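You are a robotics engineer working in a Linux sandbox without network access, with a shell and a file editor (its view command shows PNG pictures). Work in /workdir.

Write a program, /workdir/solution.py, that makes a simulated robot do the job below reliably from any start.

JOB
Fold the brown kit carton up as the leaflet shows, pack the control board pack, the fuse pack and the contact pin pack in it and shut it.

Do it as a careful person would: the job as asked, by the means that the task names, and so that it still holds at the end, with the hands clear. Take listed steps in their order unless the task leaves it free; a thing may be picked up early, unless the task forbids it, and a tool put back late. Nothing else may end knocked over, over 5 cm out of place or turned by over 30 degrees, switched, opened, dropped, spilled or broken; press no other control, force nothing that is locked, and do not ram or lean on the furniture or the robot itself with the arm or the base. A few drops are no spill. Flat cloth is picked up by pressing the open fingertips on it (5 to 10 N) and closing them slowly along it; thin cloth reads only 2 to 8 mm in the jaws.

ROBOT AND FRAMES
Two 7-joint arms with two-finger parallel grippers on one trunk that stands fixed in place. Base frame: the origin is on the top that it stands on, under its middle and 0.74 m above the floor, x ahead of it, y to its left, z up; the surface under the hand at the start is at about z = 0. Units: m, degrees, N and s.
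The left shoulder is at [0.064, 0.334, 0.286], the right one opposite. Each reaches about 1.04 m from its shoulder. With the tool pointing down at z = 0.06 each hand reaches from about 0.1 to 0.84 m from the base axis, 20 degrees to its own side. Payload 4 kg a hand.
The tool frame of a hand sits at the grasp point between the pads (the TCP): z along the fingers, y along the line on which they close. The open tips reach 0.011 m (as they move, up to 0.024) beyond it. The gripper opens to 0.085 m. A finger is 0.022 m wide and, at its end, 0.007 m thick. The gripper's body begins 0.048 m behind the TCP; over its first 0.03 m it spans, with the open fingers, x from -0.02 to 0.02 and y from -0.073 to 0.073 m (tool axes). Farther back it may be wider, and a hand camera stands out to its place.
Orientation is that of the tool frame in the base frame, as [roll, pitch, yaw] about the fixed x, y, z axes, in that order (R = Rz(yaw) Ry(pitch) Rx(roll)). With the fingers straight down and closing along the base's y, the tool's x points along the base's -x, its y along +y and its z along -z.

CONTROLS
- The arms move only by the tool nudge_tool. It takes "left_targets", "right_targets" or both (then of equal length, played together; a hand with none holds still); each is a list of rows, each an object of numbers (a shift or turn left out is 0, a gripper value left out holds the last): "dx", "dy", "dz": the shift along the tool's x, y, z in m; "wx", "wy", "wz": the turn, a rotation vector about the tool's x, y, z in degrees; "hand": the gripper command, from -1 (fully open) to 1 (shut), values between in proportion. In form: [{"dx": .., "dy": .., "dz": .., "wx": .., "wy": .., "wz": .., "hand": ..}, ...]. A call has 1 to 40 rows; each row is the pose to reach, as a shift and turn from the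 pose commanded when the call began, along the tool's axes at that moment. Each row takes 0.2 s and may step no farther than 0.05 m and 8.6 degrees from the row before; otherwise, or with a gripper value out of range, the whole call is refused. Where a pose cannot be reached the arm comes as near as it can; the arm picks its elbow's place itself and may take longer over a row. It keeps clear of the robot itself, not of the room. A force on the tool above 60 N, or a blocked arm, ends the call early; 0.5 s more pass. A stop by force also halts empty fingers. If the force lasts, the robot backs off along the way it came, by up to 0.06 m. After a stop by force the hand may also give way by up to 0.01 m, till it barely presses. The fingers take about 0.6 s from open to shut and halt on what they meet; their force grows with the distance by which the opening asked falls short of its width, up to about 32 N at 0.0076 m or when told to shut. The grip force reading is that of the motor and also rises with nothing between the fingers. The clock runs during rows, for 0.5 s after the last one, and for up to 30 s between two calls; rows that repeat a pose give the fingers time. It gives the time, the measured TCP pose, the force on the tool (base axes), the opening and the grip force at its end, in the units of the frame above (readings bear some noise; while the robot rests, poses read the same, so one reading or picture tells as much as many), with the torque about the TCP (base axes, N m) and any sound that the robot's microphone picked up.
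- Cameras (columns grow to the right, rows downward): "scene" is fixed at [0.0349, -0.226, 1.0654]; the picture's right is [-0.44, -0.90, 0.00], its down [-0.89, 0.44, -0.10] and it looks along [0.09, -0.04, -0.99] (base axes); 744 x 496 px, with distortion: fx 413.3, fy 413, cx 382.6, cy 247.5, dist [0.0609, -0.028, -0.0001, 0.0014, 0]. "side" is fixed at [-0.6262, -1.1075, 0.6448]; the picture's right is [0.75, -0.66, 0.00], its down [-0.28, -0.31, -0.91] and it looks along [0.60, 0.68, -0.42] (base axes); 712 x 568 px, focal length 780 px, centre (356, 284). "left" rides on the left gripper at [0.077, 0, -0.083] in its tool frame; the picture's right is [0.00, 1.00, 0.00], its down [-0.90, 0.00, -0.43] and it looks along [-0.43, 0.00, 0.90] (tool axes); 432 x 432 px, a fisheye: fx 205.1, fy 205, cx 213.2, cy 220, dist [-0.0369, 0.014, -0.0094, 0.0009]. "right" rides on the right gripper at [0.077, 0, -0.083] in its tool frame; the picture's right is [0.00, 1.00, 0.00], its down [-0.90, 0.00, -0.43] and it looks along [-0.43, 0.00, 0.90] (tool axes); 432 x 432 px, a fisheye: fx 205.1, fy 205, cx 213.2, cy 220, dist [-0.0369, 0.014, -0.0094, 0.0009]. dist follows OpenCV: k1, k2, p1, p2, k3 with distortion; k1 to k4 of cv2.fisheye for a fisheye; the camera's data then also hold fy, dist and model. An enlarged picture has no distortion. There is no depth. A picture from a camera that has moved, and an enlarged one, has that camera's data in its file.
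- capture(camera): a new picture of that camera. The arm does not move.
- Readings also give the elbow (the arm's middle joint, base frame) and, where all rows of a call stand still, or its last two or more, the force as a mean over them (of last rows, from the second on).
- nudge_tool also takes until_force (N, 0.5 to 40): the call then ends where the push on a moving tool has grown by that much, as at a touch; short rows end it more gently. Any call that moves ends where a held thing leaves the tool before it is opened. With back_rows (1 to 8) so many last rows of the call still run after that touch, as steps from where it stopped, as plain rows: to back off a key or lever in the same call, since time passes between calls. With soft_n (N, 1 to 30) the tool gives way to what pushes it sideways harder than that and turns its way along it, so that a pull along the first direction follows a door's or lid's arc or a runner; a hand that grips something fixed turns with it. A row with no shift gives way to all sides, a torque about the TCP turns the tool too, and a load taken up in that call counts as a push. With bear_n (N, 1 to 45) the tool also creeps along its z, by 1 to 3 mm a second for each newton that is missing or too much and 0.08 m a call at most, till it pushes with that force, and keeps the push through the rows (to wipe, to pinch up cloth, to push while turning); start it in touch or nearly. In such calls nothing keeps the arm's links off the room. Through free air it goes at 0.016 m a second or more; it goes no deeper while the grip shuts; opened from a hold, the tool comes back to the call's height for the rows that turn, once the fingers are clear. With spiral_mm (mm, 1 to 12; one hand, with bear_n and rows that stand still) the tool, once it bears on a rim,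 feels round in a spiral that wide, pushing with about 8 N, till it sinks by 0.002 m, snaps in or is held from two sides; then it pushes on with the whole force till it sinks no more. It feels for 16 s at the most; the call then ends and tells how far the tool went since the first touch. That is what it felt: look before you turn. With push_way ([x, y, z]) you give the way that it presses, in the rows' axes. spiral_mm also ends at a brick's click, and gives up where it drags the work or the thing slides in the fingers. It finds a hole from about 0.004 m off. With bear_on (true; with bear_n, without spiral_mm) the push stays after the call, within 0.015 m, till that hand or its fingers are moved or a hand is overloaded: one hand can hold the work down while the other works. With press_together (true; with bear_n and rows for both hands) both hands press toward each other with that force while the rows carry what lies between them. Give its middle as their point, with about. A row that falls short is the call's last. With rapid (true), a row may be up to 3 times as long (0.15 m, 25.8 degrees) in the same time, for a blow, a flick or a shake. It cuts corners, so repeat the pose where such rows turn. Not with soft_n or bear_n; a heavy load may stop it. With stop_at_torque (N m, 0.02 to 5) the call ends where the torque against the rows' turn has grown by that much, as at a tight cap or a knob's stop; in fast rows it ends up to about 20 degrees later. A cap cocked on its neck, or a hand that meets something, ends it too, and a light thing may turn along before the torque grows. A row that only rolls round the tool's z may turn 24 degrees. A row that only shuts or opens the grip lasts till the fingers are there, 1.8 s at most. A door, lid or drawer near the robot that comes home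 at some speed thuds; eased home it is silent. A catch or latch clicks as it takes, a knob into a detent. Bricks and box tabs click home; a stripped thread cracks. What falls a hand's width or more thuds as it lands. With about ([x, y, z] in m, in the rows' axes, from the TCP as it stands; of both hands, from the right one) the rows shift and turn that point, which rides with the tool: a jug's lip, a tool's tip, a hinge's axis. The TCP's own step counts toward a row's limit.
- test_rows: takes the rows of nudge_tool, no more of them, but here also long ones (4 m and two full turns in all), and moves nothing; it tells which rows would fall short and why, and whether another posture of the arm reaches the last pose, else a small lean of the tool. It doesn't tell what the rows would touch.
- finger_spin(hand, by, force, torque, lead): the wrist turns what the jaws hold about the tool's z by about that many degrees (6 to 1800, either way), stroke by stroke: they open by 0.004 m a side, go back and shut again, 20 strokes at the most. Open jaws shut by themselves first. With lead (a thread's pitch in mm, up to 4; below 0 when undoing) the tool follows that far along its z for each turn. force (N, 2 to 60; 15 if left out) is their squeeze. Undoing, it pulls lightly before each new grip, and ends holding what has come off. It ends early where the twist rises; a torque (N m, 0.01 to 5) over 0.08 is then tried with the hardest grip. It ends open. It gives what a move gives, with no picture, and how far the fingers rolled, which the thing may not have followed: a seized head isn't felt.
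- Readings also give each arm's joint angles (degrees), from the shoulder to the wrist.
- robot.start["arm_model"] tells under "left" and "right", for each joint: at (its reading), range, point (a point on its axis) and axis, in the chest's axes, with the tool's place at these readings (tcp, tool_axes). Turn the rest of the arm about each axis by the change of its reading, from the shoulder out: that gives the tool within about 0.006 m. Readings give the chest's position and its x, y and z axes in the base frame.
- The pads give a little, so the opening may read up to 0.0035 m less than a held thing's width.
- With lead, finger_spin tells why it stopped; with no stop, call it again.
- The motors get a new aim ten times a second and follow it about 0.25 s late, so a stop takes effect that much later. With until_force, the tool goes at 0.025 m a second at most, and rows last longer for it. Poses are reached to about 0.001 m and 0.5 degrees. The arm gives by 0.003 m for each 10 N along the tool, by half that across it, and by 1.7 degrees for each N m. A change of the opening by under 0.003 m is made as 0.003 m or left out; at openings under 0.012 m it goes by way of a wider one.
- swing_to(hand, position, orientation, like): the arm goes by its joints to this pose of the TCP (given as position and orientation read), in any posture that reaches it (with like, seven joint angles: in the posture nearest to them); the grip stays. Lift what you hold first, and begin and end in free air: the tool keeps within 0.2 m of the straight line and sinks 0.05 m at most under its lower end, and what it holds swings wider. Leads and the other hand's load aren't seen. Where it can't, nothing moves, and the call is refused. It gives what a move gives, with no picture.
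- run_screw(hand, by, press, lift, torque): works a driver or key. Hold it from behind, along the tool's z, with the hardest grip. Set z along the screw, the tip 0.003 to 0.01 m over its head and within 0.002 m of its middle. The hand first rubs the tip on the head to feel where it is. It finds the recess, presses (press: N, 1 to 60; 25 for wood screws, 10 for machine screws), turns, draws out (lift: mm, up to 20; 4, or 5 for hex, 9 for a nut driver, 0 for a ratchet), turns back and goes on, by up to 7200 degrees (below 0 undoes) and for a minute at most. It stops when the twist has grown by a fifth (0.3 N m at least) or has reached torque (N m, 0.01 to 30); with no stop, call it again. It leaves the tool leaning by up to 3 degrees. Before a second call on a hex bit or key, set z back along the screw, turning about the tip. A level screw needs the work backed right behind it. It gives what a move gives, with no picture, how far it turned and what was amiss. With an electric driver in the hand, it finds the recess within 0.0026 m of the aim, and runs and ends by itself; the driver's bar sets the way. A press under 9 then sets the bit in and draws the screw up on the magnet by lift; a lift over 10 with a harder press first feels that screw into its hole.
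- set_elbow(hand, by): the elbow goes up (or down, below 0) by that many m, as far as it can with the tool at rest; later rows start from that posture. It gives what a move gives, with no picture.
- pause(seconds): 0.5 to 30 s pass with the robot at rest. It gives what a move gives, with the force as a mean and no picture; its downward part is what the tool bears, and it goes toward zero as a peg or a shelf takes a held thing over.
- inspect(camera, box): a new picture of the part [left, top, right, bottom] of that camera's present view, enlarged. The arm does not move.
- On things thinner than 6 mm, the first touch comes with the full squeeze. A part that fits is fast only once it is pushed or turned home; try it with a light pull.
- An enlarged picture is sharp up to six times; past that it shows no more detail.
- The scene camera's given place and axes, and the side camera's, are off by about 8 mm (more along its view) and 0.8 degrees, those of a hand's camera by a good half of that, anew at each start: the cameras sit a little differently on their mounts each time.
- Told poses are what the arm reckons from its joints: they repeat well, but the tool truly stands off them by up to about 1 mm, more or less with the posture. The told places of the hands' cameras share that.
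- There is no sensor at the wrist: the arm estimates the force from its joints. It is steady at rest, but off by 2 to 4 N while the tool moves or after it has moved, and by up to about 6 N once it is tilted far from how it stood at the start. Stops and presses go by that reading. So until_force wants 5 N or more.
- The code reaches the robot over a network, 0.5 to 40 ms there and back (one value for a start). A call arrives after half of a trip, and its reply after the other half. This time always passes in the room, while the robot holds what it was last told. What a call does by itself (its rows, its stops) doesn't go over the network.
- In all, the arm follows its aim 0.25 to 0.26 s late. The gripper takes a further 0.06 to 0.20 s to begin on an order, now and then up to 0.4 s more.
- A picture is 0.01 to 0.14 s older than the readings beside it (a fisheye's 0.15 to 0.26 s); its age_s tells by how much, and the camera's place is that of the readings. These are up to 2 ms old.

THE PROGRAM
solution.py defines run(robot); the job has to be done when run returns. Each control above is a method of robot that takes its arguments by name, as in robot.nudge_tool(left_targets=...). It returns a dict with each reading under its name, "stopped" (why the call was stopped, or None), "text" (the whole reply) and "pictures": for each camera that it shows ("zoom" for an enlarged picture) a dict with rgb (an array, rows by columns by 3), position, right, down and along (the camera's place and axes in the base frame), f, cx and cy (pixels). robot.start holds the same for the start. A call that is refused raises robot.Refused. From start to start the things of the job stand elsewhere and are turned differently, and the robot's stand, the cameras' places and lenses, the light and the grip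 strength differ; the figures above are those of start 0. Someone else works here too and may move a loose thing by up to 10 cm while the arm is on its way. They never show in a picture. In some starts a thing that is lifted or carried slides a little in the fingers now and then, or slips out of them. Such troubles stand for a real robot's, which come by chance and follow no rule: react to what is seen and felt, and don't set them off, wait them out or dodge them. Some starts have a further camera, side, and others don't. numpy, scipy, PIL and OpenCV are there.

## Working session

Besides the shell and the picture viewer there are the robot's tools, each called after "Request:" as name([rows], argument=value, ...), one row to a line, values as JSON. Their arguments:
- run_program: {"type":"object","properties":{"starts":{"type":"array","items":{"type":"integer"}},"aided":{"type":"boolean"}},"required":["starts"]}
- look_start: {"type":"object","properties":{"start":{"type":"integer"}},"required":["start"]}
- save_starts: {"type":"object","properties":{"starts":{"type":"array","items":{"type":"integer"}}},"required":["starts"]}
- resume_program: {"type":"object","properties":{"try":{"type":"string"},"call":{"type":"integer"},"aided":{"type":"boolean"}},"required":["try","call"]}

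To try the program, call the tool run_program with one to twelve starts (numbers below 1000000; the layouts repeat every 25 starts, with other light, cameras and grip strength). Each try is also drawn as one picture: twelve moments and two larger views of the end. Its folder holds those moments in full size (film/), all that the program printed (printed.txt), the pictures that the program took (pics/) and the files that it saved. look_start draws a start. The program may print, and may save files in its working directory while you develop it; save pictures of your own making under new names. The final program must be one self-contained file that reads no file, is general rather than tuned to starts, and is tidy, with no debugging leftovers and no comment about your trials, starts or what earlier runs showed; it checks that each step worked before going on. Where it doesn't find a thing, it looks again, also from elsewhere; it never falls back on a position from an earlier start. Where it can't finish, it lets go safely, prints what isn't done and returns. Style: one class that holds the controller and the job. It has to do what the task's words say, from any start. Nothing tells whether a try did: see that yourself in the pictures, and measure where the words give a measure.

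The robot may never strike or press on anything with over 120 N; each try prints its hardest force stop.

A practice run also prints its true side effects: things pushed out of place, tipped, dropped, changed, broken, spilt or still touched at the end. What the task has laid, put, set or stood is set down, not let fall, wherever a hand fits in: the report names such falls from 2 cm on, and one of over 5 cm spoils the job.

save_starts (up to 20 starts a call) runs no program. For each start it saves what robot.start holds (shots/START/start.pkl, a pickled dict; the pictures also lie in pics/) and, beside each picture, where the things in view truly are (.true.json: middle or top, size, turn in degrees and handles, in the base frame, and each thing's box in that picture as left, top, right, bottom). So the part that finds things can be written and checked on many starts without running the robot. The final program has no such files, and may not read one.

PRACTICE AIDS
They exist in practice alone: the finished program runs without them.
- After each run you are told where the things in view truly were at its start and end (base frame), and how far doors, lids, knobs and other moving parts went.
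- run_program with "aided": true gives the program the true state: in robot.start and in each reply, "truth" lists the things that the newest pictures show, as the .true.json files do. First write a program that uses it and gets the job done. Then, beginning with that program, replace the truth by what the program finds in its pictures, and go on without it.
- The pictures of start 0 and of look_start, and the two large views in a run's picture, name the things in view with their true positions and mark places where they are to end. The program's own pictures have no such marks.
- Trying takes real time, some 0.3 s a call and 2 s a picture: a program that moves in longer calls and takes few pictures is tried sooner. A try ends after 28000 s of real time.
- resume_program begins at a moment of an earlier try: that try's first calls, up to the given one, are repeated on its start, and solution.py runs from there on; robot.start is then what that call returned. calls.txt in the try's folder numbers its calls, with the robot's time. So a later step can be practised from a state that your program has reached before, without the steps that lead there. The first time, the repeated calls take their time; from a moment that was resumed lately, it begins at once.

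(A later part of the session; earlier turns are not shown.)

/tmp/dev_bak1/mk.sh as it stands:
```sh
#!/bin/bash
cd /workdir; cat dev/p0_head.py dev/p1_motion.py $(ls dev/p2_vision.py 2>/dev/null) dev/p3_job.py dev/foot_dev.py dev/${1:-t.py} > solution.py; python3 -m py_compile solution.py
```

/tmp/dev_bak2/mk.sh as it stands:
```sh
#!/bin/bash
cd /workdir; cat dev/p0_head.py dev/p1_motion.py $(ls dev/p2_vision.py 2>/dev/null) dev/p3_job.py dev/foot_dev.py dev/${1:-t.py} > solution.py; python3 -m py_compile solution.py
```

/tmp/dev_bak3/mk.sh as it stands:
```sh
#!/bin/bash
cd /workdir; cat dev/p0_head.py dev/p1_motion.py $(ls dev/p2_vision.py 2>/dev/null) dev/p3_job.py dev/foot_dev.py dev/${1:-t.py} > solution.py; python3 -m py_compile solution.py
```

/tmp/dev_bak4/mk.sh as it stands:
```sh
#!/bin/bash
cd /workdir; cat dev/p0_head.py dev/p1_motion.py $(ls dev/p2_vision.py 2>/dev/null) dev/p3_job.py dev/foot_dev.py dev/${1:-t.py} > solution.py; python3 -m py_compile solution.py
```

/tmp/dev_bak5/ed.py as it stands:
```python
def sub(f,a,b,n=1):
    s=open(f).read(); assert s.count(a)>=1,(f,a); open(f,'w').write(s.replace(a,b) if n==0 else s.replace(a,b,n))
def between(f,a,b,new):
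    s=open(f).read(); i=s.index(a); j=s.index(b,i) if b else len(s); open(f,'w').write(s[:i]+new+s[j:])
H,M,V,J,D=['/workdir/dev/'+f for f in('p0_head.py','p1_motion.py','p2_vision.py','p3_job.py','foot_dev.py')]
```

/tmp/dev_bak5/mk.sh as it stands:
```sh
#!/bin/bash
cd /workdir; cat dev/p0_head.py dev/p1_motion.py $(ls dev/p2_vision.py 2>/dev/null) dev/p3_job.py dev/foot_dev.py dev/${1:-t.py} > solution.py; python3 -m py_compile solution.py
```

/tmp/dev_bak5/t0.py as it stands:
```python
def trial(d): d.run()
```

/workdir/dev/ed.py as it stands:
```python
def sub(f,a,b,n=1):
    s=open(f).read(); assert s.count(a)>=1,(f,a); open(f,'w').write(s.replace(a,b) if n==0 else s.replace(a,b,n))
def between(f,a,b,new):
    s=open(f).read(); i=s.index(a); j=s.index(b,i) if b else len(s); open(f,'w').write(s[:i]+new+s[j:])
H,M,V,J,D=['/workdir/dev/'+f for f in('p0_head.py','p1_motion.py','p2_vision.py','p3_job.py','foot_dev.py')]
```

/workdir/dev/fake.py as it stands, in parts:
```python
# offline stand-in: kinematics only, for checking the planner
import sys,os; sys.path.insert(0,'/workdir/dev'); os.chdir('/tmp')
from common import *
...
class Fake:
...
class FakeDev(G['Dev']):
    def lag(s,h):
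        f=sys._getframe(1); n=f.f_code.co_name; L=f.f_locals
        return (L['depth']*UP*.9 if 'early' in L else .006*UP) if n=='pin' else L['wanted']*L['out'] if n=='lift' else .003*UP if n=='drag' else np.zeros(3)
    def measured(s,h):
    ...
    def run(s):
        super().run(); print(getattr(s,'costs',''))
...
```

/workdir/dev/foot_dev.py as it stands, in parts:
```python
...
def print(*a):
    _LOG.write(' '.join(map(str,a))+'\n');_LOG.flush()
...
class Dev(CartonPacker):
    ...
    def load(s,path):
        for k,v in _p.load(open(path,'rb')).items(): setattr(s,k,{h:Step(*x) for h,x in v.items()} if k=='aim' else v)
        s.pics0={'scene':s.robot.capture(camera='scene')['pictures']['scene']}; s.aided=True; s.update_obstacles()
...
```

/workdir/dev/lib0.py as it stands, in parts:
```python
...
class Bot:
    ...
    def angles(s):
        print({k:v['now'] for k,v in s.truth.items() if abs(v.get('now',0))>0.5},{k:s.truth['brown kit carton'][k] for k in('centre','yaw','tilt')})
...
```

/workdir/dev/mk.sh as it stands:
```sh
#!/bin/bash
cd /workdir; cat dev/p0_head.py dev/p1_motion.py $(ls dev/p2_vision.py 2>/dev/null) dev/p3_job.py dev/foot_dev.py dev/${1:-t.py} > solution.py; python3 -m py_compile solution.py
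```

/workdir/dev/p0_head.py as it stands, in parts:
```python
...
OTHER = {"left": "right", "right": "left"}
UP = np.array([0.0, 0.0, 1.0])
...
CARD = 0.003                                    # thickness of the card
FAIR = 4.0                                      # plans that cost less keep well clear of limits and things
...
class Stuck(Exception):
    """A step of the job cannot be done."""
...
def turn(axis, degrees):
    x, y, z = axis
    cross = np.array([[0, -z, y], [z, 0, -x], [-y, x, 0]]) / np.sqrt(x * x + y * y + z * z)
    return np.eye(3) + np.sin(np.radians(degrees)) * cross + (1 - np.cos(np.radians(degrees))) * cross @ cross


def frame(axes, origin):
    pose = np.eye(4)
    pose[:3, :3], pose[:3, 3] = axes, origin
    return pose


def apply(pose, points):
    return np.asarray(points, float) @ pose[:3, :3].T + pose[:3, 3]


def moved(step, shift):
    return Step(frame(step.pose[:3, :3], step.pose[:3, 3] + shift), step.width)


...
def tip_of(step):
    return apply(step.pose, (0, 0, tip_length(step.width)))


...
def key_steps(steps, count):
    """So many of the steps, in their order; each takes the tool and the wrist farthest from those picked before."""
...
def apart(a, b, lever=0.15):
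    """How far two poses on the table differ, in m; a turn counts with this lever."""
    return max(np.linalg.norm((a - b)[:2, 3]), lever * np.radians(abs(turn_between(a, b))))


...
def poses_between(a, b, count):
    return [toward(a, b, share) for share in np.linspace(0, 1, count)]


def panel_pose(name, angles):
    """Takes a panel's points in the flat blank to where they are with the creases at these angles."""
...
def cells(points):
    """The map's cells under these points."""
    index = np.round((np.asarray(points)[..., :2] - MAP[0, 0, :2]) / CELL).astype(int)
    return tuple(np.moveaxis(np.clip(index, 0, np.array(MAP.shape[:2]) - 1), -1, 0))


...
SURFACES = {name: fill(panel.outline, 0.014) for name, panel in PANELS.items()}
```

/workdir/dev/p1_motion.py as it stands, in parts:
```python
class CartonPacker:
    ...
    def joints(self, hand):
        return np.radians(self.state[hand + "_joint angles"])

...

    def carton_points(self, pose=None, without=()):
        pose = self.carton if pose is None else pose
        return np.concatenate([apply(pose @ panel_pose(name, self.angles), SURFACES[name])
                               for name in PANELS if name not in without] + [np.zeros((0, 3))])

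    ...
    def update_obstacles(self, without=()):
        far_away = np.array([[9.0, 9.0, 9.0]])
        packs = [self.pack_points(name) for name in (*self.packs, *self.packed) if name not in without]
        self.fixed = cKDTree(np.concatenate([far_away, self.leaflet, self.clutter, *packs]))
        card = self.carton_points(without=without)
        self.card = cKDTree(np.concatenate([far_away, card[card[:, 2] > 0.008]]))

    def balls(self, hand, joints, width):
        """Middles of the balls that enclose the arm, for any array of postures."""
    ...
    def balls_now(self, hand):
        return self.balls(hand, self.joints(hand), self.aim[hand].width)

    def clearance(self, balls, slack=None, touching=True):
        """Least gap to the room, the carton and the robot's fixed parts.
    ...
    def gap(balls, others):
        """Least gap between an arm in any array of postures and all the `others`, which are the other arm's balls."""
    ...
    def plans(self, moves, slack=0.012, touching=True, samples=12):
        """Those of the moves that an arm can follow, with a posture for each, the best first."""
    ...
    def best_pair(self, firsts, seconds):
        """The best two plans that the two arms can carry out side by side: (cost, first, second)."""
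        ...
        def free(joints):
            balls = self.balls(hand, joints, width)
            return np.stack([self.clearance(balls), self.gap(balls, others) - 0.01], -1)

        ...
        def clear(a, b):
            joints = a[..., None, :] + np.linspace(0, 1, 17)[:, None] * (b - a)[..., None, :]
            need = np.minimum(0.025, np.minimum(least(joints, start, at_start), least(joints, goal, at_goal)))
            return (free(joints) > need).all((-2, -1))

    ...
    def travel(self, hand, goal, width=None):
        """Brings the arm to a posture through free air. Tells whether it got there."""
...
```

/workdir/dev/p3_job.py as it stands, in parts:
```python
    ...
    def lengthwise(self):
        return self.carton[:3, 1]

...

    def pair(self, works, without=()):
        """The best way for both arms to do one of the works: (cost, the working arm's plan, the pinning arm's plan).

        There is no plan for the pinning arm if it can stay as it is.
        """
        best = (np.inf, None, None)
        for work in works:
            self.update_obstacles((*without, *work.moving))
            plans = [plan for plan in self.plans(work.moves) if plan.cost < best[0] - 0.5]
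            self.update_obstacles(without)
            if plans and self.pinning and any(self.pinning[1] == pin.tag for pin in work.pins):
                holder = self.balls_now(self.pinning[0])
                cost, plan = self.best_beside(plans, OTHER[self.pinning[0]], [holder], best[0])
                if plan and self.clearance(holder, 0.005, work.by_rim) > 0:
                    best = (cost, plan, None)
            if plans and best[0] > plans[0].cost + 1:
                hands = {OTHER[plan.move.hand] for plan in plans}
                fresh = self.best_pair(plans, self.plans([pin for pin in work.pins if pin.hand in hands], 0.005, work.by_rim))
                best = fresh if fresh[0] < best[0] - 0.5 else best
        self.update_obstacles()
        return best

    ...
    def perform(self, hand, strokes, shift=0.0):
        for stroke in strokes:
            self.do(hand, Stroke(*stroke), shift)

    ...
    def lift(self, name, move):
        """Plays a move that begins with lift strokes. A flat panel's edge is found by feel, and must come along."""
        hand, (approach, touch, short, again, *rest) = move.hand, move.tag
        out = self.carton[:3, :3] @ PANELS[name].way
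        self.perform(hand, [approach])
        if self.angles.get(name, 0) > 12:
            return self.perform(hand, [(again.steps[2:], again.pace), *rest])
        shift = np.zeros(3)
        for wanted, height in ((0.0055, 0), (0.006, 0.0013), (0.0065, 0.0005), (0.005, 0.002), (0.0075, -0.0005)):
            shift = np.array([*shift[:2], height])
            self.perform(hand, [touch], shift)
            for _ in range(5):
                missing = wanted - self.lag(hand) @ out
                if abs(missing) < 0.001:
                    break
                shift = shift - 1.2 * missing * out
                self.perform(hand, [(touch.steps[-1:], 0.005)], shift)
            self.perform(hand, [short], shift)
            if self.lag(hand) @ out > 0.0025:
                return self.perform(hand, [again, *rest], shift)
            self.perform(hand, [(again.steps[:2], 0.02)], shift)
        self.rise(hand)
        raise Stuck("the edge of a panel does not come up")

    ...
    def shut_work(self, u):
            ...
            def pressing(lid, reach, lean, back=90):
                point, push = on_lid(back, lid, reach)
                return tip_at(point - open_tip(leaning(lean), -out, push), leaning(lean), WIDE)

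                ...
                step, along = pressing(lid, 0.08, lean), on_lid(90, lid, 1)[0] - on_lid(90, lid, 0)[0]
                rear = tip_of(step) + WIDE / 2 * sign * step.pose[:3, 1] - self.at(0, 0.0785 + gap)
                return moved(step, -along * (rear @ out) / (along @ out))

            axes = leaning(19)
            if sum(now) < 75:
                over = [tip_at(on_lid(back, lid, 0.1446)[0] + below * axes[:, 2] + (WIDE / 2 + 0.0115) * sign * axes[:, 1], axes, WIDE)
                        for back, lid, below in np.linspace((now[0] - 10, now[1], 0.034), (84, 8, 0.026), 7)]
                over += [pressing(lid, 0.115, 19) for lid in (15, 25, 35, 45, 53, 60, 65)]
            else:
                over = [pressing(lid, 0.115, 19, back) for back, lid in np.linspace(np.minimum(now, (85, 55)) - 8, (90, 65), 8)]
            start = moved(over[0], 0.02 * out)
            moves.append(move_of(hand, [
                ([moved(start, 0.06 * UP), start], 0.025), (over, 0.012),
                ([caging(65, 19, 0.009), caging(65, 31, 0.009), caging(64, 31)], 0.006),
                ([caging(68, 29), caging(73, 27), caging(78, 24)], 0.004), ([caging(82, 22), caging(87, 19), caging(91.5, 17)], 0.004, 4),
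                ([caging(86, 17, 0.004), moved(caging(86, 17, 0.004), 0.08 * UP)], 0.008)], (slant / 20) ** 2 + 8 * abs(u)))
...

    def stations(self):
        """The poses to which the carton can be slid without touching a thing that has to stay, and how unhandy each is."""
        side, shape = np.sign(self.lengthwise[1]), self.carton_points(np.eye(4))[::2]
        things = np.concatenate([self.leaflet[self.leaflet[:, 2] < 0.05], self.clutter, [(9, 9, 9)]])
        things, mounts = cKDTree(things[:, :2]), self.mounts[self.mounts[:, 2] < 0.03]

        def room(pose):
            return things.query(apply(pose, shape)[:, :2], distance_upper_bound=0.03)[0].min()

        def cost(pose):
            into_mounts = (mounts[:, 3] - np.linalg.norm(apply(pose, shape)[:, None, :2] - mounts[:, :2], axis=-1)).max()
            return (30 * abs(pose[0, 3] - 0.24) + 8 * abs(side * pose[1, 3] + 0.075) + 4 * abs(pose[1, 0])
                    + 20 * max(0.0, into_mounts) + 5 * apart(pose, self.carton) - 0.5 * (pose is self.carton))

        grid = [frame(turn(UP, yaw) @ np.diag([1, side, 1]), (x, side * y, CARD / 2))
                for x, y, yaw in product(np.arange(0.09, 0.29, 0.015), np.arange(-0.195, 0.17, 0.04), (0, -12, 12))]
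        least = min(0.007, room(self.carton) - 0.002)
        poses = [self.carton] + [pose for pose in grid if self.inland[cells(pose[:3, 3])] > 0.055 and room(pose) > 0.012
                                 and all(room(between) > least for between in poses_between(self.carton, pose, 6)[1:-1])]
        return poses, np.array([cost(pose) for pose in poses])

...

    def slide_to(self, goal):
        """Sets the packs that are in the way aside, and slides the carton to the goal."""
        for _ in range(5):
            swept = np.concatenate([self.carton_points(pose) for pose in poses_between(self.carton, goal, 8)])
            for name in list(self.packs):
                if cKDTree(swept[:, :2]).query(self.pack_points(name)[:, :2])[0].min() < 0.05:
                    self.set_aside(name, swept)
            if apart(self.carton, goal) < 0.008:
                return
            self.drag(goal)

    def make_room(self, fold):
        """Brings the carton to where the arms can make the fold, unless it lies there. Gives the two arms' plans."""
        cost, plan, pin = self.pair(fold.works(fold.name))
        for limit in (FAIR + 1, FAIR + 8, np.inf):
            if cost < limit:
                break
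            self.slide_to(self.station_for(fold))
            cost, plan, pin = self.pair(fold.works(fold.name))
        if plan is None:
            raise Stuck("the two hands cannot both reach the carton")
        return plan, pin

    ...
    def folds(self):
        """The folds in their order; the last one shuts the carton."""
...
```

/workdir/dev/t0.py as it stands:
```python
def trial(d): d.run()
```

```bash
cd /workdir/dev; cat > /tmp/e.py <<'E'
import sys; sys.path.insert(0,'/workdir/dev')
from ed import *
between(J,'''        shift = np.zeros(3)
        for wanted''','''                missing = wanted''','''        self.perform(hand, [(touch.steps[:1], 0.005)], -0.0025 * UP)
        ground = self.lag(hand)[2] - 0.003 if self.lag(hand)[2] > 0.001 else 0.0
        for wanted, height in ((0.0055, 0), (0.006, 0.0013), (0.0065, -0.0005), (0.005, 0.002), (0.0075, 0.0005)):
            shift = (ground + height) * UP
            self.perform(hand, [touch], shift)
            for _ in range(3):
''')
between(J,'''    def stations(self):''','''    def slide_to(self''','''    def swept(self, fold):
        """Points of the carton, in its own frame, at several moments of a fold."""
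        return np.concatenate([self.carton_points(np.eye(4), angles={
            **self.angles, **{name: (1 - k) * self.angles[name] + k * angle for name, angle in fold.after.items()}}) for k in (0, 0.4, 0.7, 1)])

    def mount_gap(self, points):
        """How far those of the points that are off the table keep from the robot's fixed parts."""
        points, mounts = points[(points[:, 2] > 0.02) & (points[:, 0] < 0.15)], self.mounts[self.mounts[:, 2] < 0.2]
        return (np.linalg.norm(points[:, None] - mounts[:, :3], axis=-1) - mounts[:, 3]).min(initial=1)

    def stations(self, fold):
        """The poses that leave room for the fold, and to which the carton can be slid without touching a thing
        that has to stay; and how unhandy each is."""
        side, shape, swept = np.sign(self.lengthwise[1]), self.carton_points(np.eye(4))[::2], self.swept(fold)
        things = np.concatenate([self.leaflet[self.leaflet[:, 2] < 0.05], self.clutter, [(9, 9, 9)]])
        things, mounts = cKDTree(things[:, :2]), self.mounts[self.mounts[:, 2] < 0.03]

        def room(pose):
            points = apply(pose, shape)
            return min(things.query(points[:, :2], distance_upper_bound=0.03)[0].min(), self.mount_gap(points) + 0.01)

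        def cost(pose):
            into_mounts = (mounts[:, 3] - np.linalg.norm(apply(pose, shape)[:, None, :2] - mounts[:, :2], axis=-1)).max()
            return (30 * abs(pose[0, 3] - 0.24) + 8 * abs(side * pose[1, 3] + 0.075) + 4 * abs(pose[1, 0])
                    + 20 * max(0.0, into_mounts) + 5 * apart(pose, self.carton) - 0.5 * (pose is self.carton))

        grid = [frame(turn(UP, yaw) @ np.diag([1, side, 1]), (x, side * y, CARD / 2))
                for x, y, yaw in product(np.arange(0.09, 0.29, 0.015), np.arange(-0.195, 0.17, 0.04), (0, -12, 12))]
        least = min(0.007, room(self.carton) - 0.002)
        poses = [pose for pose in grid if self.inland[cells(pose[:3, 3])] > 0.055 and room(pose) > 0.012
                 and self.mount_gap(apply(pose, swept)) > 0.008
                 and all(room(between) > least for between in poses_between(self.carton, pose, 6)[1:-1])]
        poses += [self.carton] * bool(self.mount_gap(apply(self.carton, swept)) > 0)
        return poses, np.array([cost(pose) for pose in poses])

    def station_for(self, fold):
        """The handiest pose in which the arms can make the fold, once the packs are out of the way."""
        here, pinning, best = self.carton, self.pinning, (np.inf, None)
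        poses, costs = self.stations(fold)
        places, self.pinning = np.reshape(poses, (-1, 4, 4))[:, :2, 3], None
        for tried in range(min(50, len(poses))):
            k = costs.argmin()
            self.carton, costs[k] = poses[k], np.inf
            costs += 1.5 * np.exp(-(((places - places[k]) / (0.02, 0.06)) ** 2).sum(1))
            best = min(best, (self.pair(fold, tuple(self.packs))[0], self.carton), key=lambda pair: pair[0])
            if best[0] < FAIR + tried / 6:
                break
        self.carton, self.pinning = here, pinning
        self.update_obstacles()
        if best[1] is None:
            raise Stuck("there is no place where both hands reach the carton")
        return best[1]

''')
sub(J,"self.pair(fold.works(fold.name))","self.pair(fold)",0)
sub(J,'''    def pair(self, works, without=()):
        """The best way for both arms to do one of the works: (cost,''','''    def pair(self, fold, without=()):
        """The best way for both arms to make a fold: (cost,''')
sub(J,'''        for work in works:
''','''        for work in fold.works(fold.name) if self.mount_gap(apply(self.carton, self.swept(fold))) > 0 else ():
''')
sub(M,'''    def carton_points(self, pose=None, without=()):
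        pose = self.carton if pose is None else pose
        return np.concatenate([apply(pose @ panel_pose(name, self.angles), SURFACES[name])''','''    def carton_points(self, pose=None, without=(), angles=None):
        pose = self.carton if pose is None else pose
        return np.concatenate([apply(pose @ panel_pose(name, angles or self.angles), SURFACES[name])''')
sub('/workdir/dev/fake.py',"L['wanted']*L['out'] if n=='lift'","(L['wanted']*L['out'] if 'wanted' in L else .003*UP) if n=='lift'")
E
python3 /tmp/e.py; ./mk.sh t0.py; cat > st.py <<'E'
import sys; sys.path.insert(0,'/workdir/dev')
from fake import *
def loaded(run,n):
    i=int(run.split('start')[1]); f=Fake(i%25); f.i=i; d=FakeDev(f); d.load('/workdir/runs/%s/state%d.pkl'%(run,n)); return d
E
export OMP_NUM_THREADS=1 OPENBLAS_NUM_THREADS=1; python3 - <<'E'
import sys; sys.path.insert(0,'/workdir/dev')
from st import *
d=loaded('066_start29',472); print({k:round(v) for k,v in d.angles.items()})
f=d.folds()[-1]; d.pinning=None
d.carton=frame(np.diag([1,-1,1]),(.233,.153,.0015))
for back,lid in ((34,-21.5),(34,-10),(37,-4),(45,-21),(30,-4)):
    d.angles={**d.angles,'back':back,'lid':lid}
    for w in f.works('lid'):
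        d.update_obstacles((*d.packs,*w.moving)); P=d.plans(w.moves); d.update_obstacles(tuple(d.packs)); Q=d.plans(w.pins,.005,True)
        print(back,lid,len(P),len(Q),[round(p.cost,1) for p in P[:2]],round(d.best_pair(P,Q)[0],1),tip_of(w.moves[0].steps[1]).round(3))
E
```

```text
{'floor': 0, 'front': 90, 'rim': 84, 'inner': 95, 'back': 34, 'lid': -18, 'flap': 53, 'far side': 92, 'far front ear': 90, 'far back ear': 85, 'far wing': 91, 'near side': 86, 'near front ear': 90, 'near back ear': 85, 'near wing': 86}
34 -21.5 0 24 [] inf [ 0.263 -0.172 -0.024]
34 -21.5 0 18 [] inf [ 0.233 -0.172 -0.024]
34 -21.5 0 24 [] inf [ 0.278 -0.172 -0.024]
34 -10 26 24 [np.float64(0.9), np.float64(0.9)] 2.5 [ 0.263 -0.168  0.005]
34 -10 22 18 [np.float64(0.6), np.float64(0.7)] 3.3 [ 0.233 -0.168  0.005]
34 -10 26 24 [np.float64(1.0), np.float64(1.0)] 2.0 [ 0.278 -0.168  0.005]
37 -4 26 24 [np.float64(0.7), np.float64(0.7)] 2.2 [ 0.263 -0.16   0.029]
37 -4 22 18 [np.float64(0.4), np.float64(0.5)] 3.1 [ 0.233 -0.16   0.029]
37 -4 26 24 [np.float64(0.8), np.float64(0.9)] 1.8 [ 0.278 -0.16   0.029]
45 -21 26 24 [np.float64(0.7), np.float64(0.7)] 2.3 [ 0.263 -0.164  0.013]
45 -21 22 18 [np.float64(0.4), np.float64(0.5)] 3.1 [ 0.233 -0.164  0.013]
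45 -21 26 24 [np.float64(0.8), np.float64(0.9)] 1.8 [ 0.278 -0.164  0.013]
30 -4 26 24 [np.float64(0.8), np.float64(0.9)] 2.5 [ 0.263 -0.168  0.007]
30 -4 22 18 [np.float64(0.5), np.float64(0.6)] 3.2 [ 0.233 -0.168  0.007]
30 -4 26 24 [np.float64(0.9), np.float64(1.0)] 2.0 [ 0.278 -0.168  0.007]
```

```bash
cd /workdir/dev; python3 - <<'E'
from ed import *
sub(J,'''                over += [pressing(lid, 0.115, 19) for''','''                over = [moved(step, max(0.0, 0.024 - tip_of(step)[2]) * UP) for step in over]
                over += [pressing(lid, 0.115, 19) for''')
E
./mk.sh t0.py; export OMP_NUM_THREADS=1 OPENBLAS_NUM_THREADS=1; (python3 fake.py '[9,1,5,4,13,7,15,18,3,14,17,2]' > /tmp/fa.txt 2>&1 &) ; timeout 500 python3 fake.py '[11,8,0,19,22,20,10,6,12,16,21,23,24]' > /tmp/fb.txt 2>&1; cat /tmp/fa.txt /tmp/fb.txt | grep -v -E "packed|aside" | cut -c1-200
```

```text
----- 9
start [ 0.25 -0.14] 1 side 1.0 {'board': [0.27, 0.28], 'fuse': [0.08, 0.14], 'pin': [0.25, -0.38]}
#4 t5 c4 station far side [ 0.247 -0.14 ] 1 here
 fs:1.3 ns:2.5 ffe:1.5 fbe:1.4 nfe:3.9 nbe:2.2 i:2.2 i:0.7 f:0.5 r:0.4 f:1.2 nw:2.2 fw:2.4 b:2.3 l:2.6
#316 t473 c23 END
----- 1
start [0.16 0.15] 4 side 1.0 {'board': [0.09, 0.58], 'fuse': [0.27, 0.56], 'pin': [0.15, -0.26]}
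#2 t2 c2 station far side [ 0.24  -0.075] 0 
 fs:1.4 ns:2.9 ffe:1.0 fbe:0.6 nfe:1.2 nbe:2.6 i:2.2 i:0.6 f:0.4 r:0.4 f:2.0 nw:1.0 fw:2.4 b:2.7 l:2.9
#309 t469 c21 END
----- 5
start [ 0.22 -0.13] -3 side 1.0 {'board': [0.2, 0.26], 'fuse': [0.32, 0.27], 'pin': [0.28, -0.44]}
#4 t5 c3 station far side [ 0.24  -0.075] 0 
 fs:1.2 ns:2.9 ffe:1.1 fbe:0.6 nfe:1.8 nbe:2.8 i:2.2 i:0.6 f:0.4 r:0.4 f:1.8 nw:1.0 fw:2.4 b:2.7 l:2.9
#311 t469 c25 END
----- 4
start [0.2  0.12] 12 side -1.0 {'board': [0.17, -0.29], 'fuse': [0.02, -0.16], 'pin': [0.19, 0.46]}
#3 t4 c6 station far side [ 0.195 -0.005] 0 
#66 t90 c16 station near side [0.195 0.075] 0 
#135 t195 c23 station near back ear [0.24  0.075] 0 
 fs:2.9 ns:3.0 ffe:1.5 fbe:2.3 nfe:2.3 nbe:3.1 i:2.2 i:0.6 f:0.4 r:0.4 f:2.1 nw:1.0 fw:2.6 b:2.8 l:3.0
#369 t540 c39 END
----- 13
start [ 0.08 -0.16] -9 side -1.0 {'board': [0.24, -0.56], 'fuse': [0.13, -0.72], 'pin': [0.17, 0.13]}
#3 t4 c2 station far side [0.225 0.075] 0 
#203 t316 c20 station far wing [0.24  0.155] 0 
 fs:1.1 ns:2.8 ffe:1.2 fbe:0.6 nfe:1.5 nbe:4.3 i:2.0 i:0.6 f:0.5 r:0.4 f:1.7 nw:1.0 fw:3.8 b:2.5 l:2.7
#320 t482 c26 END
----- 7
start [ 0.19 -0.02] -35 side 1.0 {'board': [0.25, 0.3], 'fuse': [0.08, 0.2], 'pin': [0.25, -0.28]}
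#3 t4 c3 station far side [ 0.24  -0.075] 0 
 fs:1.0 ns:2.9 ffe:1.1 fbe:0.6 nfe:1.7 nbe:2.3 i:2.2 i:0.6 f:0.5 r:0.4 f:1.9 nw:1.0 fw:2.4 b:1.7 l:3.2
#322 t493 c22 END
----- 15
start [0.13 0.15] -4 side 1.0 {'board': [-0.01, 0.61], 'fuse': [0.2, 0.65], 'pin': [0.02, -0.12]}
#2 t3 c2 station far side [ 0.225 -0.075] 0 
#50 t76 c12 station near side [ 0.195 -0.075] 0 
#123 t184 c20 station near back ear [0.225 0.005] 0 
#213 t324 c27 station near wing [ 0.195 -0.075] 0 
 fs:1.9 ns:2.9 ffe:1.0 fbe:0.7 nfe:2.1 nbe:2.0 i:1.8 i:2.6 f:0.9 r:0.7 f:2.0 nw:1.0 fw:2.9 b:2.0 l:4.2
#359 t535 c35 END
----- 18
start [0.09 0.14] 5 side 1.0 {'board': [0.05, 0.55], 'fuse': [0.19, 0.54], 'pin': [0.08, -0.17]}
#2 t2 c3 station far side [ 0.24  -0.075] 0 
#65 t97 c14 station near side [ 0.21  -0.075] 0 
#138 t205 c21 station near back ear [ 0.24  -0.075] 0 
#227 t343 c28 station near wing [ 0.21  -0.075] 0 
 fs:1.4 ns:2.9 ffe:1.1 fbe:0.7 nfe:1.6 nbe:2.9 i:2.2 i:0.6 f:0.4 r:0.4 f:1.9 nw:1.0 fw:2.4 b:2.4 l:4.0
#367 t541 c35 END
----- 3
start [0.08 0.16] -11 side 1.0 {'board': [0.25, 0.54], 'fuse': [0.12, 0.58], 'pin': [0.22, -0.21]}
#2 t3 c3 station far side [ 0.24  -0.075] 0 
 fs:1.4 ns:2.9 ffe:1.0 fbe:0.6 nfe:1.3 nbe:2.6 i:2.2 i:0.6 f:0.4 r:0.4 f:2.0 nw:1.0 fw:2.4 b:2.7 l:3.5
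#309 t471 c24 END
----- 14
start [0.11 0.17] -14 side 1.0 {'board': [0.1, 0.69], 'fuse': [0.25, 0.51], 'pin': [0.28, 0.03]}
#2 t3 c4 station far side [ 0.24  -0.075] 0 
 fs:1.4 ns:2.9 ffe:1.0 fbe:0.6 nfe:1.2 nbe:2.6 i:2.2 i:0.6 f:0.4 r:0.4 f:2.0 nw:1.0 fw:2.4 b:2.7 l:3.5
#320 t486 c25 END
----- 17
start [ 0.06 -0.16] -14 side 1.0 {'board': [0.15, 0.22], 'fuse': [-0.0, 0.25], 'pin': [0.21, -0.36]}
#3 t3 c3 station far side [ 0.24  -0.075] 0 
Stopped, since an arm finds no free way to its work. Not done: packing the fuse pack, packing the contact pin pack, shutting the carton.
 fs:1.4 ns:2.9 ffe:1.0 fbe:0.6 nfe:1.5 nbe:2.7 i:2.2 i:0.6 f:0.4 r:0.4 f:1.9 nw:1.0 fw:2.4 b:2.7
#283 t424 c24 END
----- 11
start [ 0.15 -0.16] -3 side -1.0 {'board': [0.26, -0.6], 'fuse': [0.1, -0.56], 'pin': [0.07, 0.09]}
#3 t3 c6 station far side [0.135 0.035] 0 
#54 t79 c13 station near side [0.09  0.195] 0 
Stopped, since there is no place where both hands reach the carton. Not done: folding the far front ear, folding the far back ear, folding the near front ear, folding the near back ear, folding the in
 fs:2.7 ns:2.6
#86 t127 c16 END
----- 8
start [ 0.1  -0.16] 6 side -1.0 {'board': [0.27, -0.57], 'fuse': [0.04, -0.64], 'pin': [0.23, 0.12]}
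#2 t2 c1 station far side [0.09  0.075] 0 
#51 t73 c6 station near side [ 0.09  -0.125] 12 
Stopped, since there is no place where both hands reach the carton. Not done: folding the far front ear, folding the far back ear, folding the near front ear, folding the near back ear, folding the in
 fs:2.4 ns:2.5
#85 t124 c8 END
----- 0
start [ 0.04 -0.16] -18 side -1.0 {'board': [0.08, -0.58], 'fuse': [0.21, -0.62], 'pin': [0.18, 0.04]}
#4 t5 c7 station far side [0.12  0.075] 0 
#64 t93 c15 station near side [0.18  0.155] 12 
#136 t198 c21 station near front ear [0.195 0.075] 0 
#161 t234 c28 station near back ear [ 0.165 -0.005] 0 
#229 t345 c34 station flap [0.195 0.075] 0 
#282 t418 c42 station far wing [0.195 0.155] 0 
 fs:2.9 ns:2.5 ffe:4.2 fbe:2.4 nfe:2.9 nbe:2.4 i:1.9 i:2.1 f:0.4 r:1.5 f:1.6 nw:1.0 fw:3.5 b:3.3 l:4.2
#405 t593 c48 END
----- 19
start [ 0.05 -0.16] 17 side -1.0 {'board': [-0.0, -0.6], 'fuse': [0.24, -0.62], 'pin': [0.08, 0.11]}
#3 t4 c2 station far side [0.195 0.075] -12 
#53 t79 c8 station near side [0.21  0.115] -12 
#126 t187 c16 station near back ear [0.225 0.155] -12 
#224 t337 c24 station near wing [0.21  0.075] -12 
#251 t377 c31 station far wing [0.15  0.155] 0 
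#280 t420 c35 station back [0.24  0.075] -12 
#313 t462 c39 station lid [0.21  0.115] 0 
 fs:1.7 ns:2.6 ffe:0.9 fbe:2.4 nfe:4.5 nbe:2.8 i:1.6 i:0.7 f:0.5 r:0.4 f:1.5 nw:3.0 fw:4.4 b:2.6 l:4.1
#397 t584 c42 END
----- 22
start [ 0.07 -0.16] 18 side -1.0 {'board': [0.16, -0.56], 'fuse': [0.06, -0.56], 'pin': [0.02, 0.2]}
#3 t3 c1 station far side [0.09  0.075] 0 
#54 t78 c5 station near side [ 0.09  -0.125] 12 
Stopped, since there is no place where both hands reach the carton. Not done: folding the far front ear, folding the far back ear, folding the near front ear, folding the near back ear, folding the in
 fs:2.5 ns:2.5
#88 t130 c8 END
----- 20
start [ 0.09 -0.15] -4 side -1.0 {'board': [0.28, -0.54], 'fuse': [0.12, -0.59], 'pin': [0.07, 0.19]}
#2 t2 c2 station far side [ 0.087 -0.152] -4 here
#2 t2 c5 station far side [ 0.087 -0.152] -4 here
#24 t35 c7 station near side [0.09  0.195] 0 
Stopped, since there is no place where both hands reach the carton. Not done: folding the far front ear, folding the far back ear, folding the near front ear, folding the near back ear, folding the in
 fs:7.5 ns:2.7
#78 t116 c10 END
----- 10
start [ 0.03 -0.14] 3 side -1.0 {'board': [0.18, -0.57], 'fuse': [-0.01, -0.6], 'pin': [0.0, 0.18]}
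#2 t3 c1 station far side [ 0.034 -0.142] 3 here
Stopped, since there is no place where both hands reach the carton. Not done: folding the far front ear, folding the far back ear, folding the near front ear, folding the near back ear, folding the in
 fs:2.0 ns:3.4
#48 t75 c5 END
----- 6
start [ 0.15 -0.15] -9 side -1.0 {'board': [0.15, -0.67], 'fuse': [0.08, -0.55], 'pin': [0.1, 0.18]}
#2 t2 c5 station far side [0.15  0.075] 0 
#51 t77 c11 station near side [0.18  0.115] 12 
#108 t163 c16 station near front ear [0.195 0.075] 0 
#127 t194 c18 station near back ear [ 0.195 -0.005] 0 
#200 t311 c27 TROUBLE an arm finds no free way to its work
#220 t338 c31 station near wing [0.195 0.075] 0 
#249 t381 c38 station far wing [0.165 0.075] 0 
#294 t442 c47 station lid [ 0.24  -0.005] 0 
 fs:2.7 ns:2.7 ffe:4.0 fbe:0.7 nfe:2.8 nbe:2.4 i:1.8 i:0.6 f:0.4 r:0.4 f:1.9 f:1.9 nw:1.0 fw:3.7 b:2.7 l:3.1
#398 t589 c51 END
----- 12
start [0.13 0.16] 9 side 1.0 {'board': [-0.01, 0.59], 'fuse': [0.2, 0.52], 'pin': [0.23, -0.24]}
#2 t3 c3 station far side [ 0.24  -0.075] 0 
 fs:1.4 ns:2.9 ffe:1.0 fbe:0.6 nfe:1.3 nbe:2.6 i:2.2 i:0.6 f:0.4 r:0.4 f:2.0 nw:1.0 fw:2.4 b:2.7 l:2.9
#322 t489 c23 END
----- 16
start [ 0.23 -0.3 ] 14 side 1.0 {'board': [0.04, 0.13], 'fuse': [0.17, 0.08], 'pin': [0.1, -0.64]}
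#3 t4 c4 station far side [ 0.24  -0.075] 0 
 fs:1.3 ns:2.9 ffe:1.0 fbe:0.6 nfe:1.5 nbe:2.6 i:2.2 i:0.6 f:0.4 r:0.4 f:1.9 nw:1.0 fw:2.4 b:2.7 l:2.9
#328 t496 c32 END
----- 21
start [ 0.14 -0.17] 3 side 1.0 {'board': [0.07, 0.23], 'fuse': [0.29, 0.16], 'pin': [0.21, -0.43]}
#3 t3 c4 station far side [ 0.24  -0.075] 0 
 fs:1.3 ns:2.9 ffe:1.0 fbe:0.6 nfe:1.5 nbe:2.7 i:2.2 i:0.6 f:0.4 r:0.4 f:1.9 nw:1.0 fw:2.4 b:2.7 l:2.9
#324 t487 c29 END
----- 23
start [0.18 0.12] 25 side 1.0 {'board': [0.06, 0.55], 'fuse': [0.25, 0.55], 'pin': [0.22, -0.19]}
#2 t2 c3 station far side [ 0.24  -0.075] 0 
 fs:1.4 ns:2.9 ffe:1.0 fbe:0.6 nfe:1.4 nbe:2.6 i:2.2 i:0.6 f:0.4 r:0.4 f:2.0 nw:1.0 fw:2.4 b:2.7 l:2.8
#311 t472 c25 END
----- 24
start [ 0.27 -0.3 ] 0 side 1.0 {'board': [0.16, 0.13], 'fuse': [0.28, 0.15], 'pin': [0.19, -0.57]}
#4 t4 c3 station far side [ 0.24  -0.075] 0 
 fs:1.3 ns:2.9 ffe:1.0 fbe:1.0 nfe:1.5 nbe:2.6 i:2.2 i:0.6 f:0.4 r:0.4 f:1.9 nw:1.0 fw:2.4 b:2.7 l:2.9
#320 t485 c25 END
```

```bash
cd /workdir/dev; export OMP_NUM_THREADS=1 OPENBLAS_NUM_THREADS=1; cat > /tmp/r.py <<'E'
import sys; sys.path.insert(0,'/workdir/dev')
from fake import *
old=FakeDev.route
def route(s,hand,goal,width,direct):
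    r=old(s,hand,goal,width,direct)
    if r is None:
        b=s.balls(hand,np.array([s.joints(hand),goal]),width); o=s.balls_now(OTHER[hand])
        print('noroute',s.robot.n,hand,[sys._getframe(k).f_code.co_name for k in (2,4,5)],'clear',s.clearance(b).round(3),'gap',s.gap(b,o).round(3),np.degrees(s.joints(hand)).round(),np.degrees(goal).round())
    return r
FakeDev.route=route
i=int(sys.argv[1]); f=Fake(i); f.i=i; G['run'](f)
E
python3 /tmp/r.py 17 > /tmp/a.txt & python3 /tmp/r.py 6 > /tmp/b.txt; wait; grep -v "gap \[.*-0" /tmp/a.txt | cut -c1-230 | tail -12;  grep -B8 -A2 TROUBLE /tmp/b.txt | cut -c1-230; grep -c noroute /tmp/a.txt /tmp/b.txt
```

```text
start [ 0.06 -0.16] -14 side 1.0 {'board': [0.15, 0.22], 'fuse': [-0.0, 0.25], 'pin': [0.21, -0.36]}
#3 t3 c3 station far side [ 0.24  -0.075] 0 
#19 t24 c3 aside board [ 0.26 -0.51]
#32 t40 c3 aside pin [ 0.14 -0.6 ]
noroute 248 right ['arrive', 'take_up', 'pick'] clear [0.054 0.04 ] gap [0.033 0.1  ] [101.  28.  20. 128.  20.  47.  82.] [-54.  21.   0. 123. -12.  49. -27.]
#269 t404 c22 packed board [-35. -13.]
Stopped, since an arm finds no free way to its work. Not done: packing the fuse pack, packing the contact pin pack, shutting the carton.
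 fs:1.4 ns:2.9 ffe:1.0 fbe:0.6 nfe:1.5 nbe:2.7 i:2.2 i:0.6 f:0.4 r:0.4 f:1.9 nw:1.0 fw:2.4 b:2.7
#283 t424 c23 END
#127 t194 c18 station near back ear [ 0.195 -0.005] 0 
noroute 196 right ['arrive', 'take_up', 'stage'] clear [0.052 0.063] gap [ 0.044 -0.057] [ 72.  29.   1. 107.  -0.  45. -71.] [103.  28.  20. 127.  43.  31. -33.]
noroute 196 left ['arrive', 'take_up', 'stage'] clear [0.044 0.04 ] gap [ 0.044 -0.052] [107.  35.  20. 111.  30.  40.  66.] [ 64.  51. -20.  67.  15.  50.   7.]
noroute 196 left ['<genexpr>', 'take_up', 'stage'] clear [0.044 0.04 ] gap [0.044 0.1  ] [107.  35.  20. 111.  30.  40.  66.] [ 15.   0.   0.  80.   0. 100.  66.]
noroute 196 left ['<genexpr>', 'take_up', 'stage'] clear [0.044 0.04 ] gap [0.044 0.1  ] [107.  35.  20. 111.  30.  40.  66.] [15. 10.  0. 85.  0. 85. 66.]
noroute 196 left ['<genexpr>', 'take_up', 'stage'] clear [0.044 0.04 ] gap [0.044 0.1  ] [107.  35.  20. 111.  30.  40.  66.] [-10.  10.   0.  85.   0.  85.  66.]
noroute 196 left ['<genexpr>', 'take_up', 'stage'] clear [0.044 0.04 ] gap [0.044 0.1  ] [107.  35.  20. 111.  30.  40.  66.] [-10.   0.   0.  80.   0. 100.  66.]
noroute 200 right ['arrive', 'take_up', 'stage'] clear [0.04  0.063] gap [0.076 0.069] [ 15.  10.   0.  85.   0.  85. -71.] [103.  28.  20. 127.  43.  31. -33.]
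#200 t311 c25 TROUBLE an arm finds no free way to its work
#220 t338 c28 station near wing [0.195 0.075] 0 
#249 t381 c33 station far wing [0.165 0.075] 0 
/tmp/a.txt:12
/tmp/b.txt:22
```

```bash
cd /workdir/dev; export OMP_NUM_THREADS=1 OPENBLAS_NUM_THREADS=1; python3 - <<'E'
from ed import *
between(M,'''        for spread in (0.15, 0.3, 0.5, 0.7):''','''    def travel(''','''        trees = [[start]], [[goal]]          # the ways found so far from either end
        for spread in (0.15, 0.3, 0.5) * 4:
            seeds = [self.random.choice([way[-1] for way in ways], 40) for ways in trees] + [np.linspace(start, goal, 60)]
            vias = np.concatenate(seeds) + spread * (self.random.normal(size=(140, 7)) - (0, 0.5, 0, 0.3, 0, 0, 0))
            vias = np.clip(vias, arm["low"] + 0.1, arm["high"] - 0.1)
            vias, links = vias[free(vias).min(-1) > 0.02], []
            for ways in trees if len(vias) else ():
                ends = np.array([way[-1] for way in ways])
                nearest = np.linalg.norm(vias[:, None] - ends, axis=-1).argmin(1)
                links.append({k: [*ways[nearest[k]], vias[k]] for k in np.flatnonzero(clear(ends[nearest], vias))})
                ways += links[-1].values()
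            whole = [way[:-1] + links[1][k][::-1] for k, way in links[0].items() if k in links[1]] if links else []
            if whole:
                way = min(whole, key=lambda way: np.abs(np.diff(way, axis=0)).max(1).sum())
                for k in range(len(way) - 2, 0 if direct else 1, -1):
                    way = way[:k] + way[k + int(clear(way[k - 1], way[k + 1])):]
                return way[1:]
        return None

''')
E
./mk.sh t0.py; python3 /tmp/r.py 17 > /tmp/a.txt & python3 /tmp/r.py 6 > /tmp/b.txt; wait; cat /tmp/a.txt /tmp/b.txt | grep -v -E "gap \[[^]]*-0" | cut -c1-200
```

```text
start [ 0.06 -0.16] -14 side 1.0 {'board': [0.15, 0.22], 'fuse': [-0.0, 0.25], 'pin': [0.21, -0.36]}
#3 t3 c3 station far side [ 0.24  -0.075] 0 
#19 t24 c3 aside board [ 0.26 -0.51]
#32 t40 c3 aside pin [ 0.14 -0.6 ]
#272 t408 c23 packed board [-35. -13.]
#291 t433 c23 aside fuse [0.26 0.48]
#307 t456 c24 packed fuse [33. 45.]
#325 t479 c24 packed pin [ 37. -20.]
 fs:1.4 ns:2.9 ffe:1.0 fbe:0.6 nfe:1.5 nbe:2.7 i:2.2 i:0.6 f:0.4 r:0.4 f:1.9 nw:1.0 fw:2.4 b:2.7 l:3.5
#345 t518 c24 END
start [ 0.15 -0.15] -9 side -1.0 {'board': [0.15, -0.67], 'fuse': [0.08, -0.55], 'pin': [0.1, 0.18]}
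#2 t2 c5 station far side [0.15  0.075] 0 
#21 t26 c6 aside pin [ 0.32 -0.51]
#56 t82 c12 station near side [0.18  0.115] 12 
#114 t168 c18 station near front ear [0.195 0.075] 0 
#133 t199 c21 station near back ear [ 0.195 -0.005] 0 
noroute 206 left ['<genexpr>', 'take_up', 'stage'] clear [0.044 0.04 ] gap [0.044 0.1  ] [107.  35.  20. 111.  30.  40.  66.] [ 15.   0.   0.  80.   0. 100.  66.]
noroute 206 left ['<genexpr>', 'take_up', 'stage'] clear [0.044 0.04 ] gap [0.044 0.1  ] [107.  35.  20. 111.  30.  40.  66.] [15. 10.  0. 85.  0. 85. 66.]
noroute 206 left ['<genexpr>', 'take_up', 'stage'] clear [0.044 0.04 ] gap [0.044 0.1  ] [107.  35.  20. 111.  30.  40.  66.] [-10.  10.   0.  85.   0.  85.  66.]
noroute 206 left ['<genexpr>', 'take_up', 'stage'] clear [0.044 0.04 ] gap [0.044 0.1  ] [107.  35.  20. 111.  30.  40.  66.] [-10.   0.   0.  80.   0. 100.  66.]
#232 t348 c32 station near wing [0.195 0.075] 0 
#263 t393 c37 station far wing [0.165 0.075] 0 
#313 t461 c41 station lid [ 0.24  -0.005] 0 
#351 t510 c43 packed board [-35. -13.]
#366 t529 c44 aside fuse [ 0.11 -0.6 ]
#381 t549 c44 packed fuse [33. 45.]
#397 t569 c45 packed pin [ 37. -20.]
 fs:2.7 ns:2.7 ffe:4.0 fbe:0.7 nfe:2.8 nbe:2.4 i:1.8 i:0.6 f:0.4 r:0.4 f:1.9 nw:1.0 fw:3.7 b:2.7 l:3.1
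#419 t609 c46 END
```

```bash
cd /workdir/dev; cat > t.py <<'E'
def trial(d):
    def watch(s,st):
        if s.works=='pinch_works' and (st.pace<=0.005): return 5,['front','rim','inner']
    d.watch=watch
    d.run()
E
./mk.sh t.py
```

```text
(no output)
```

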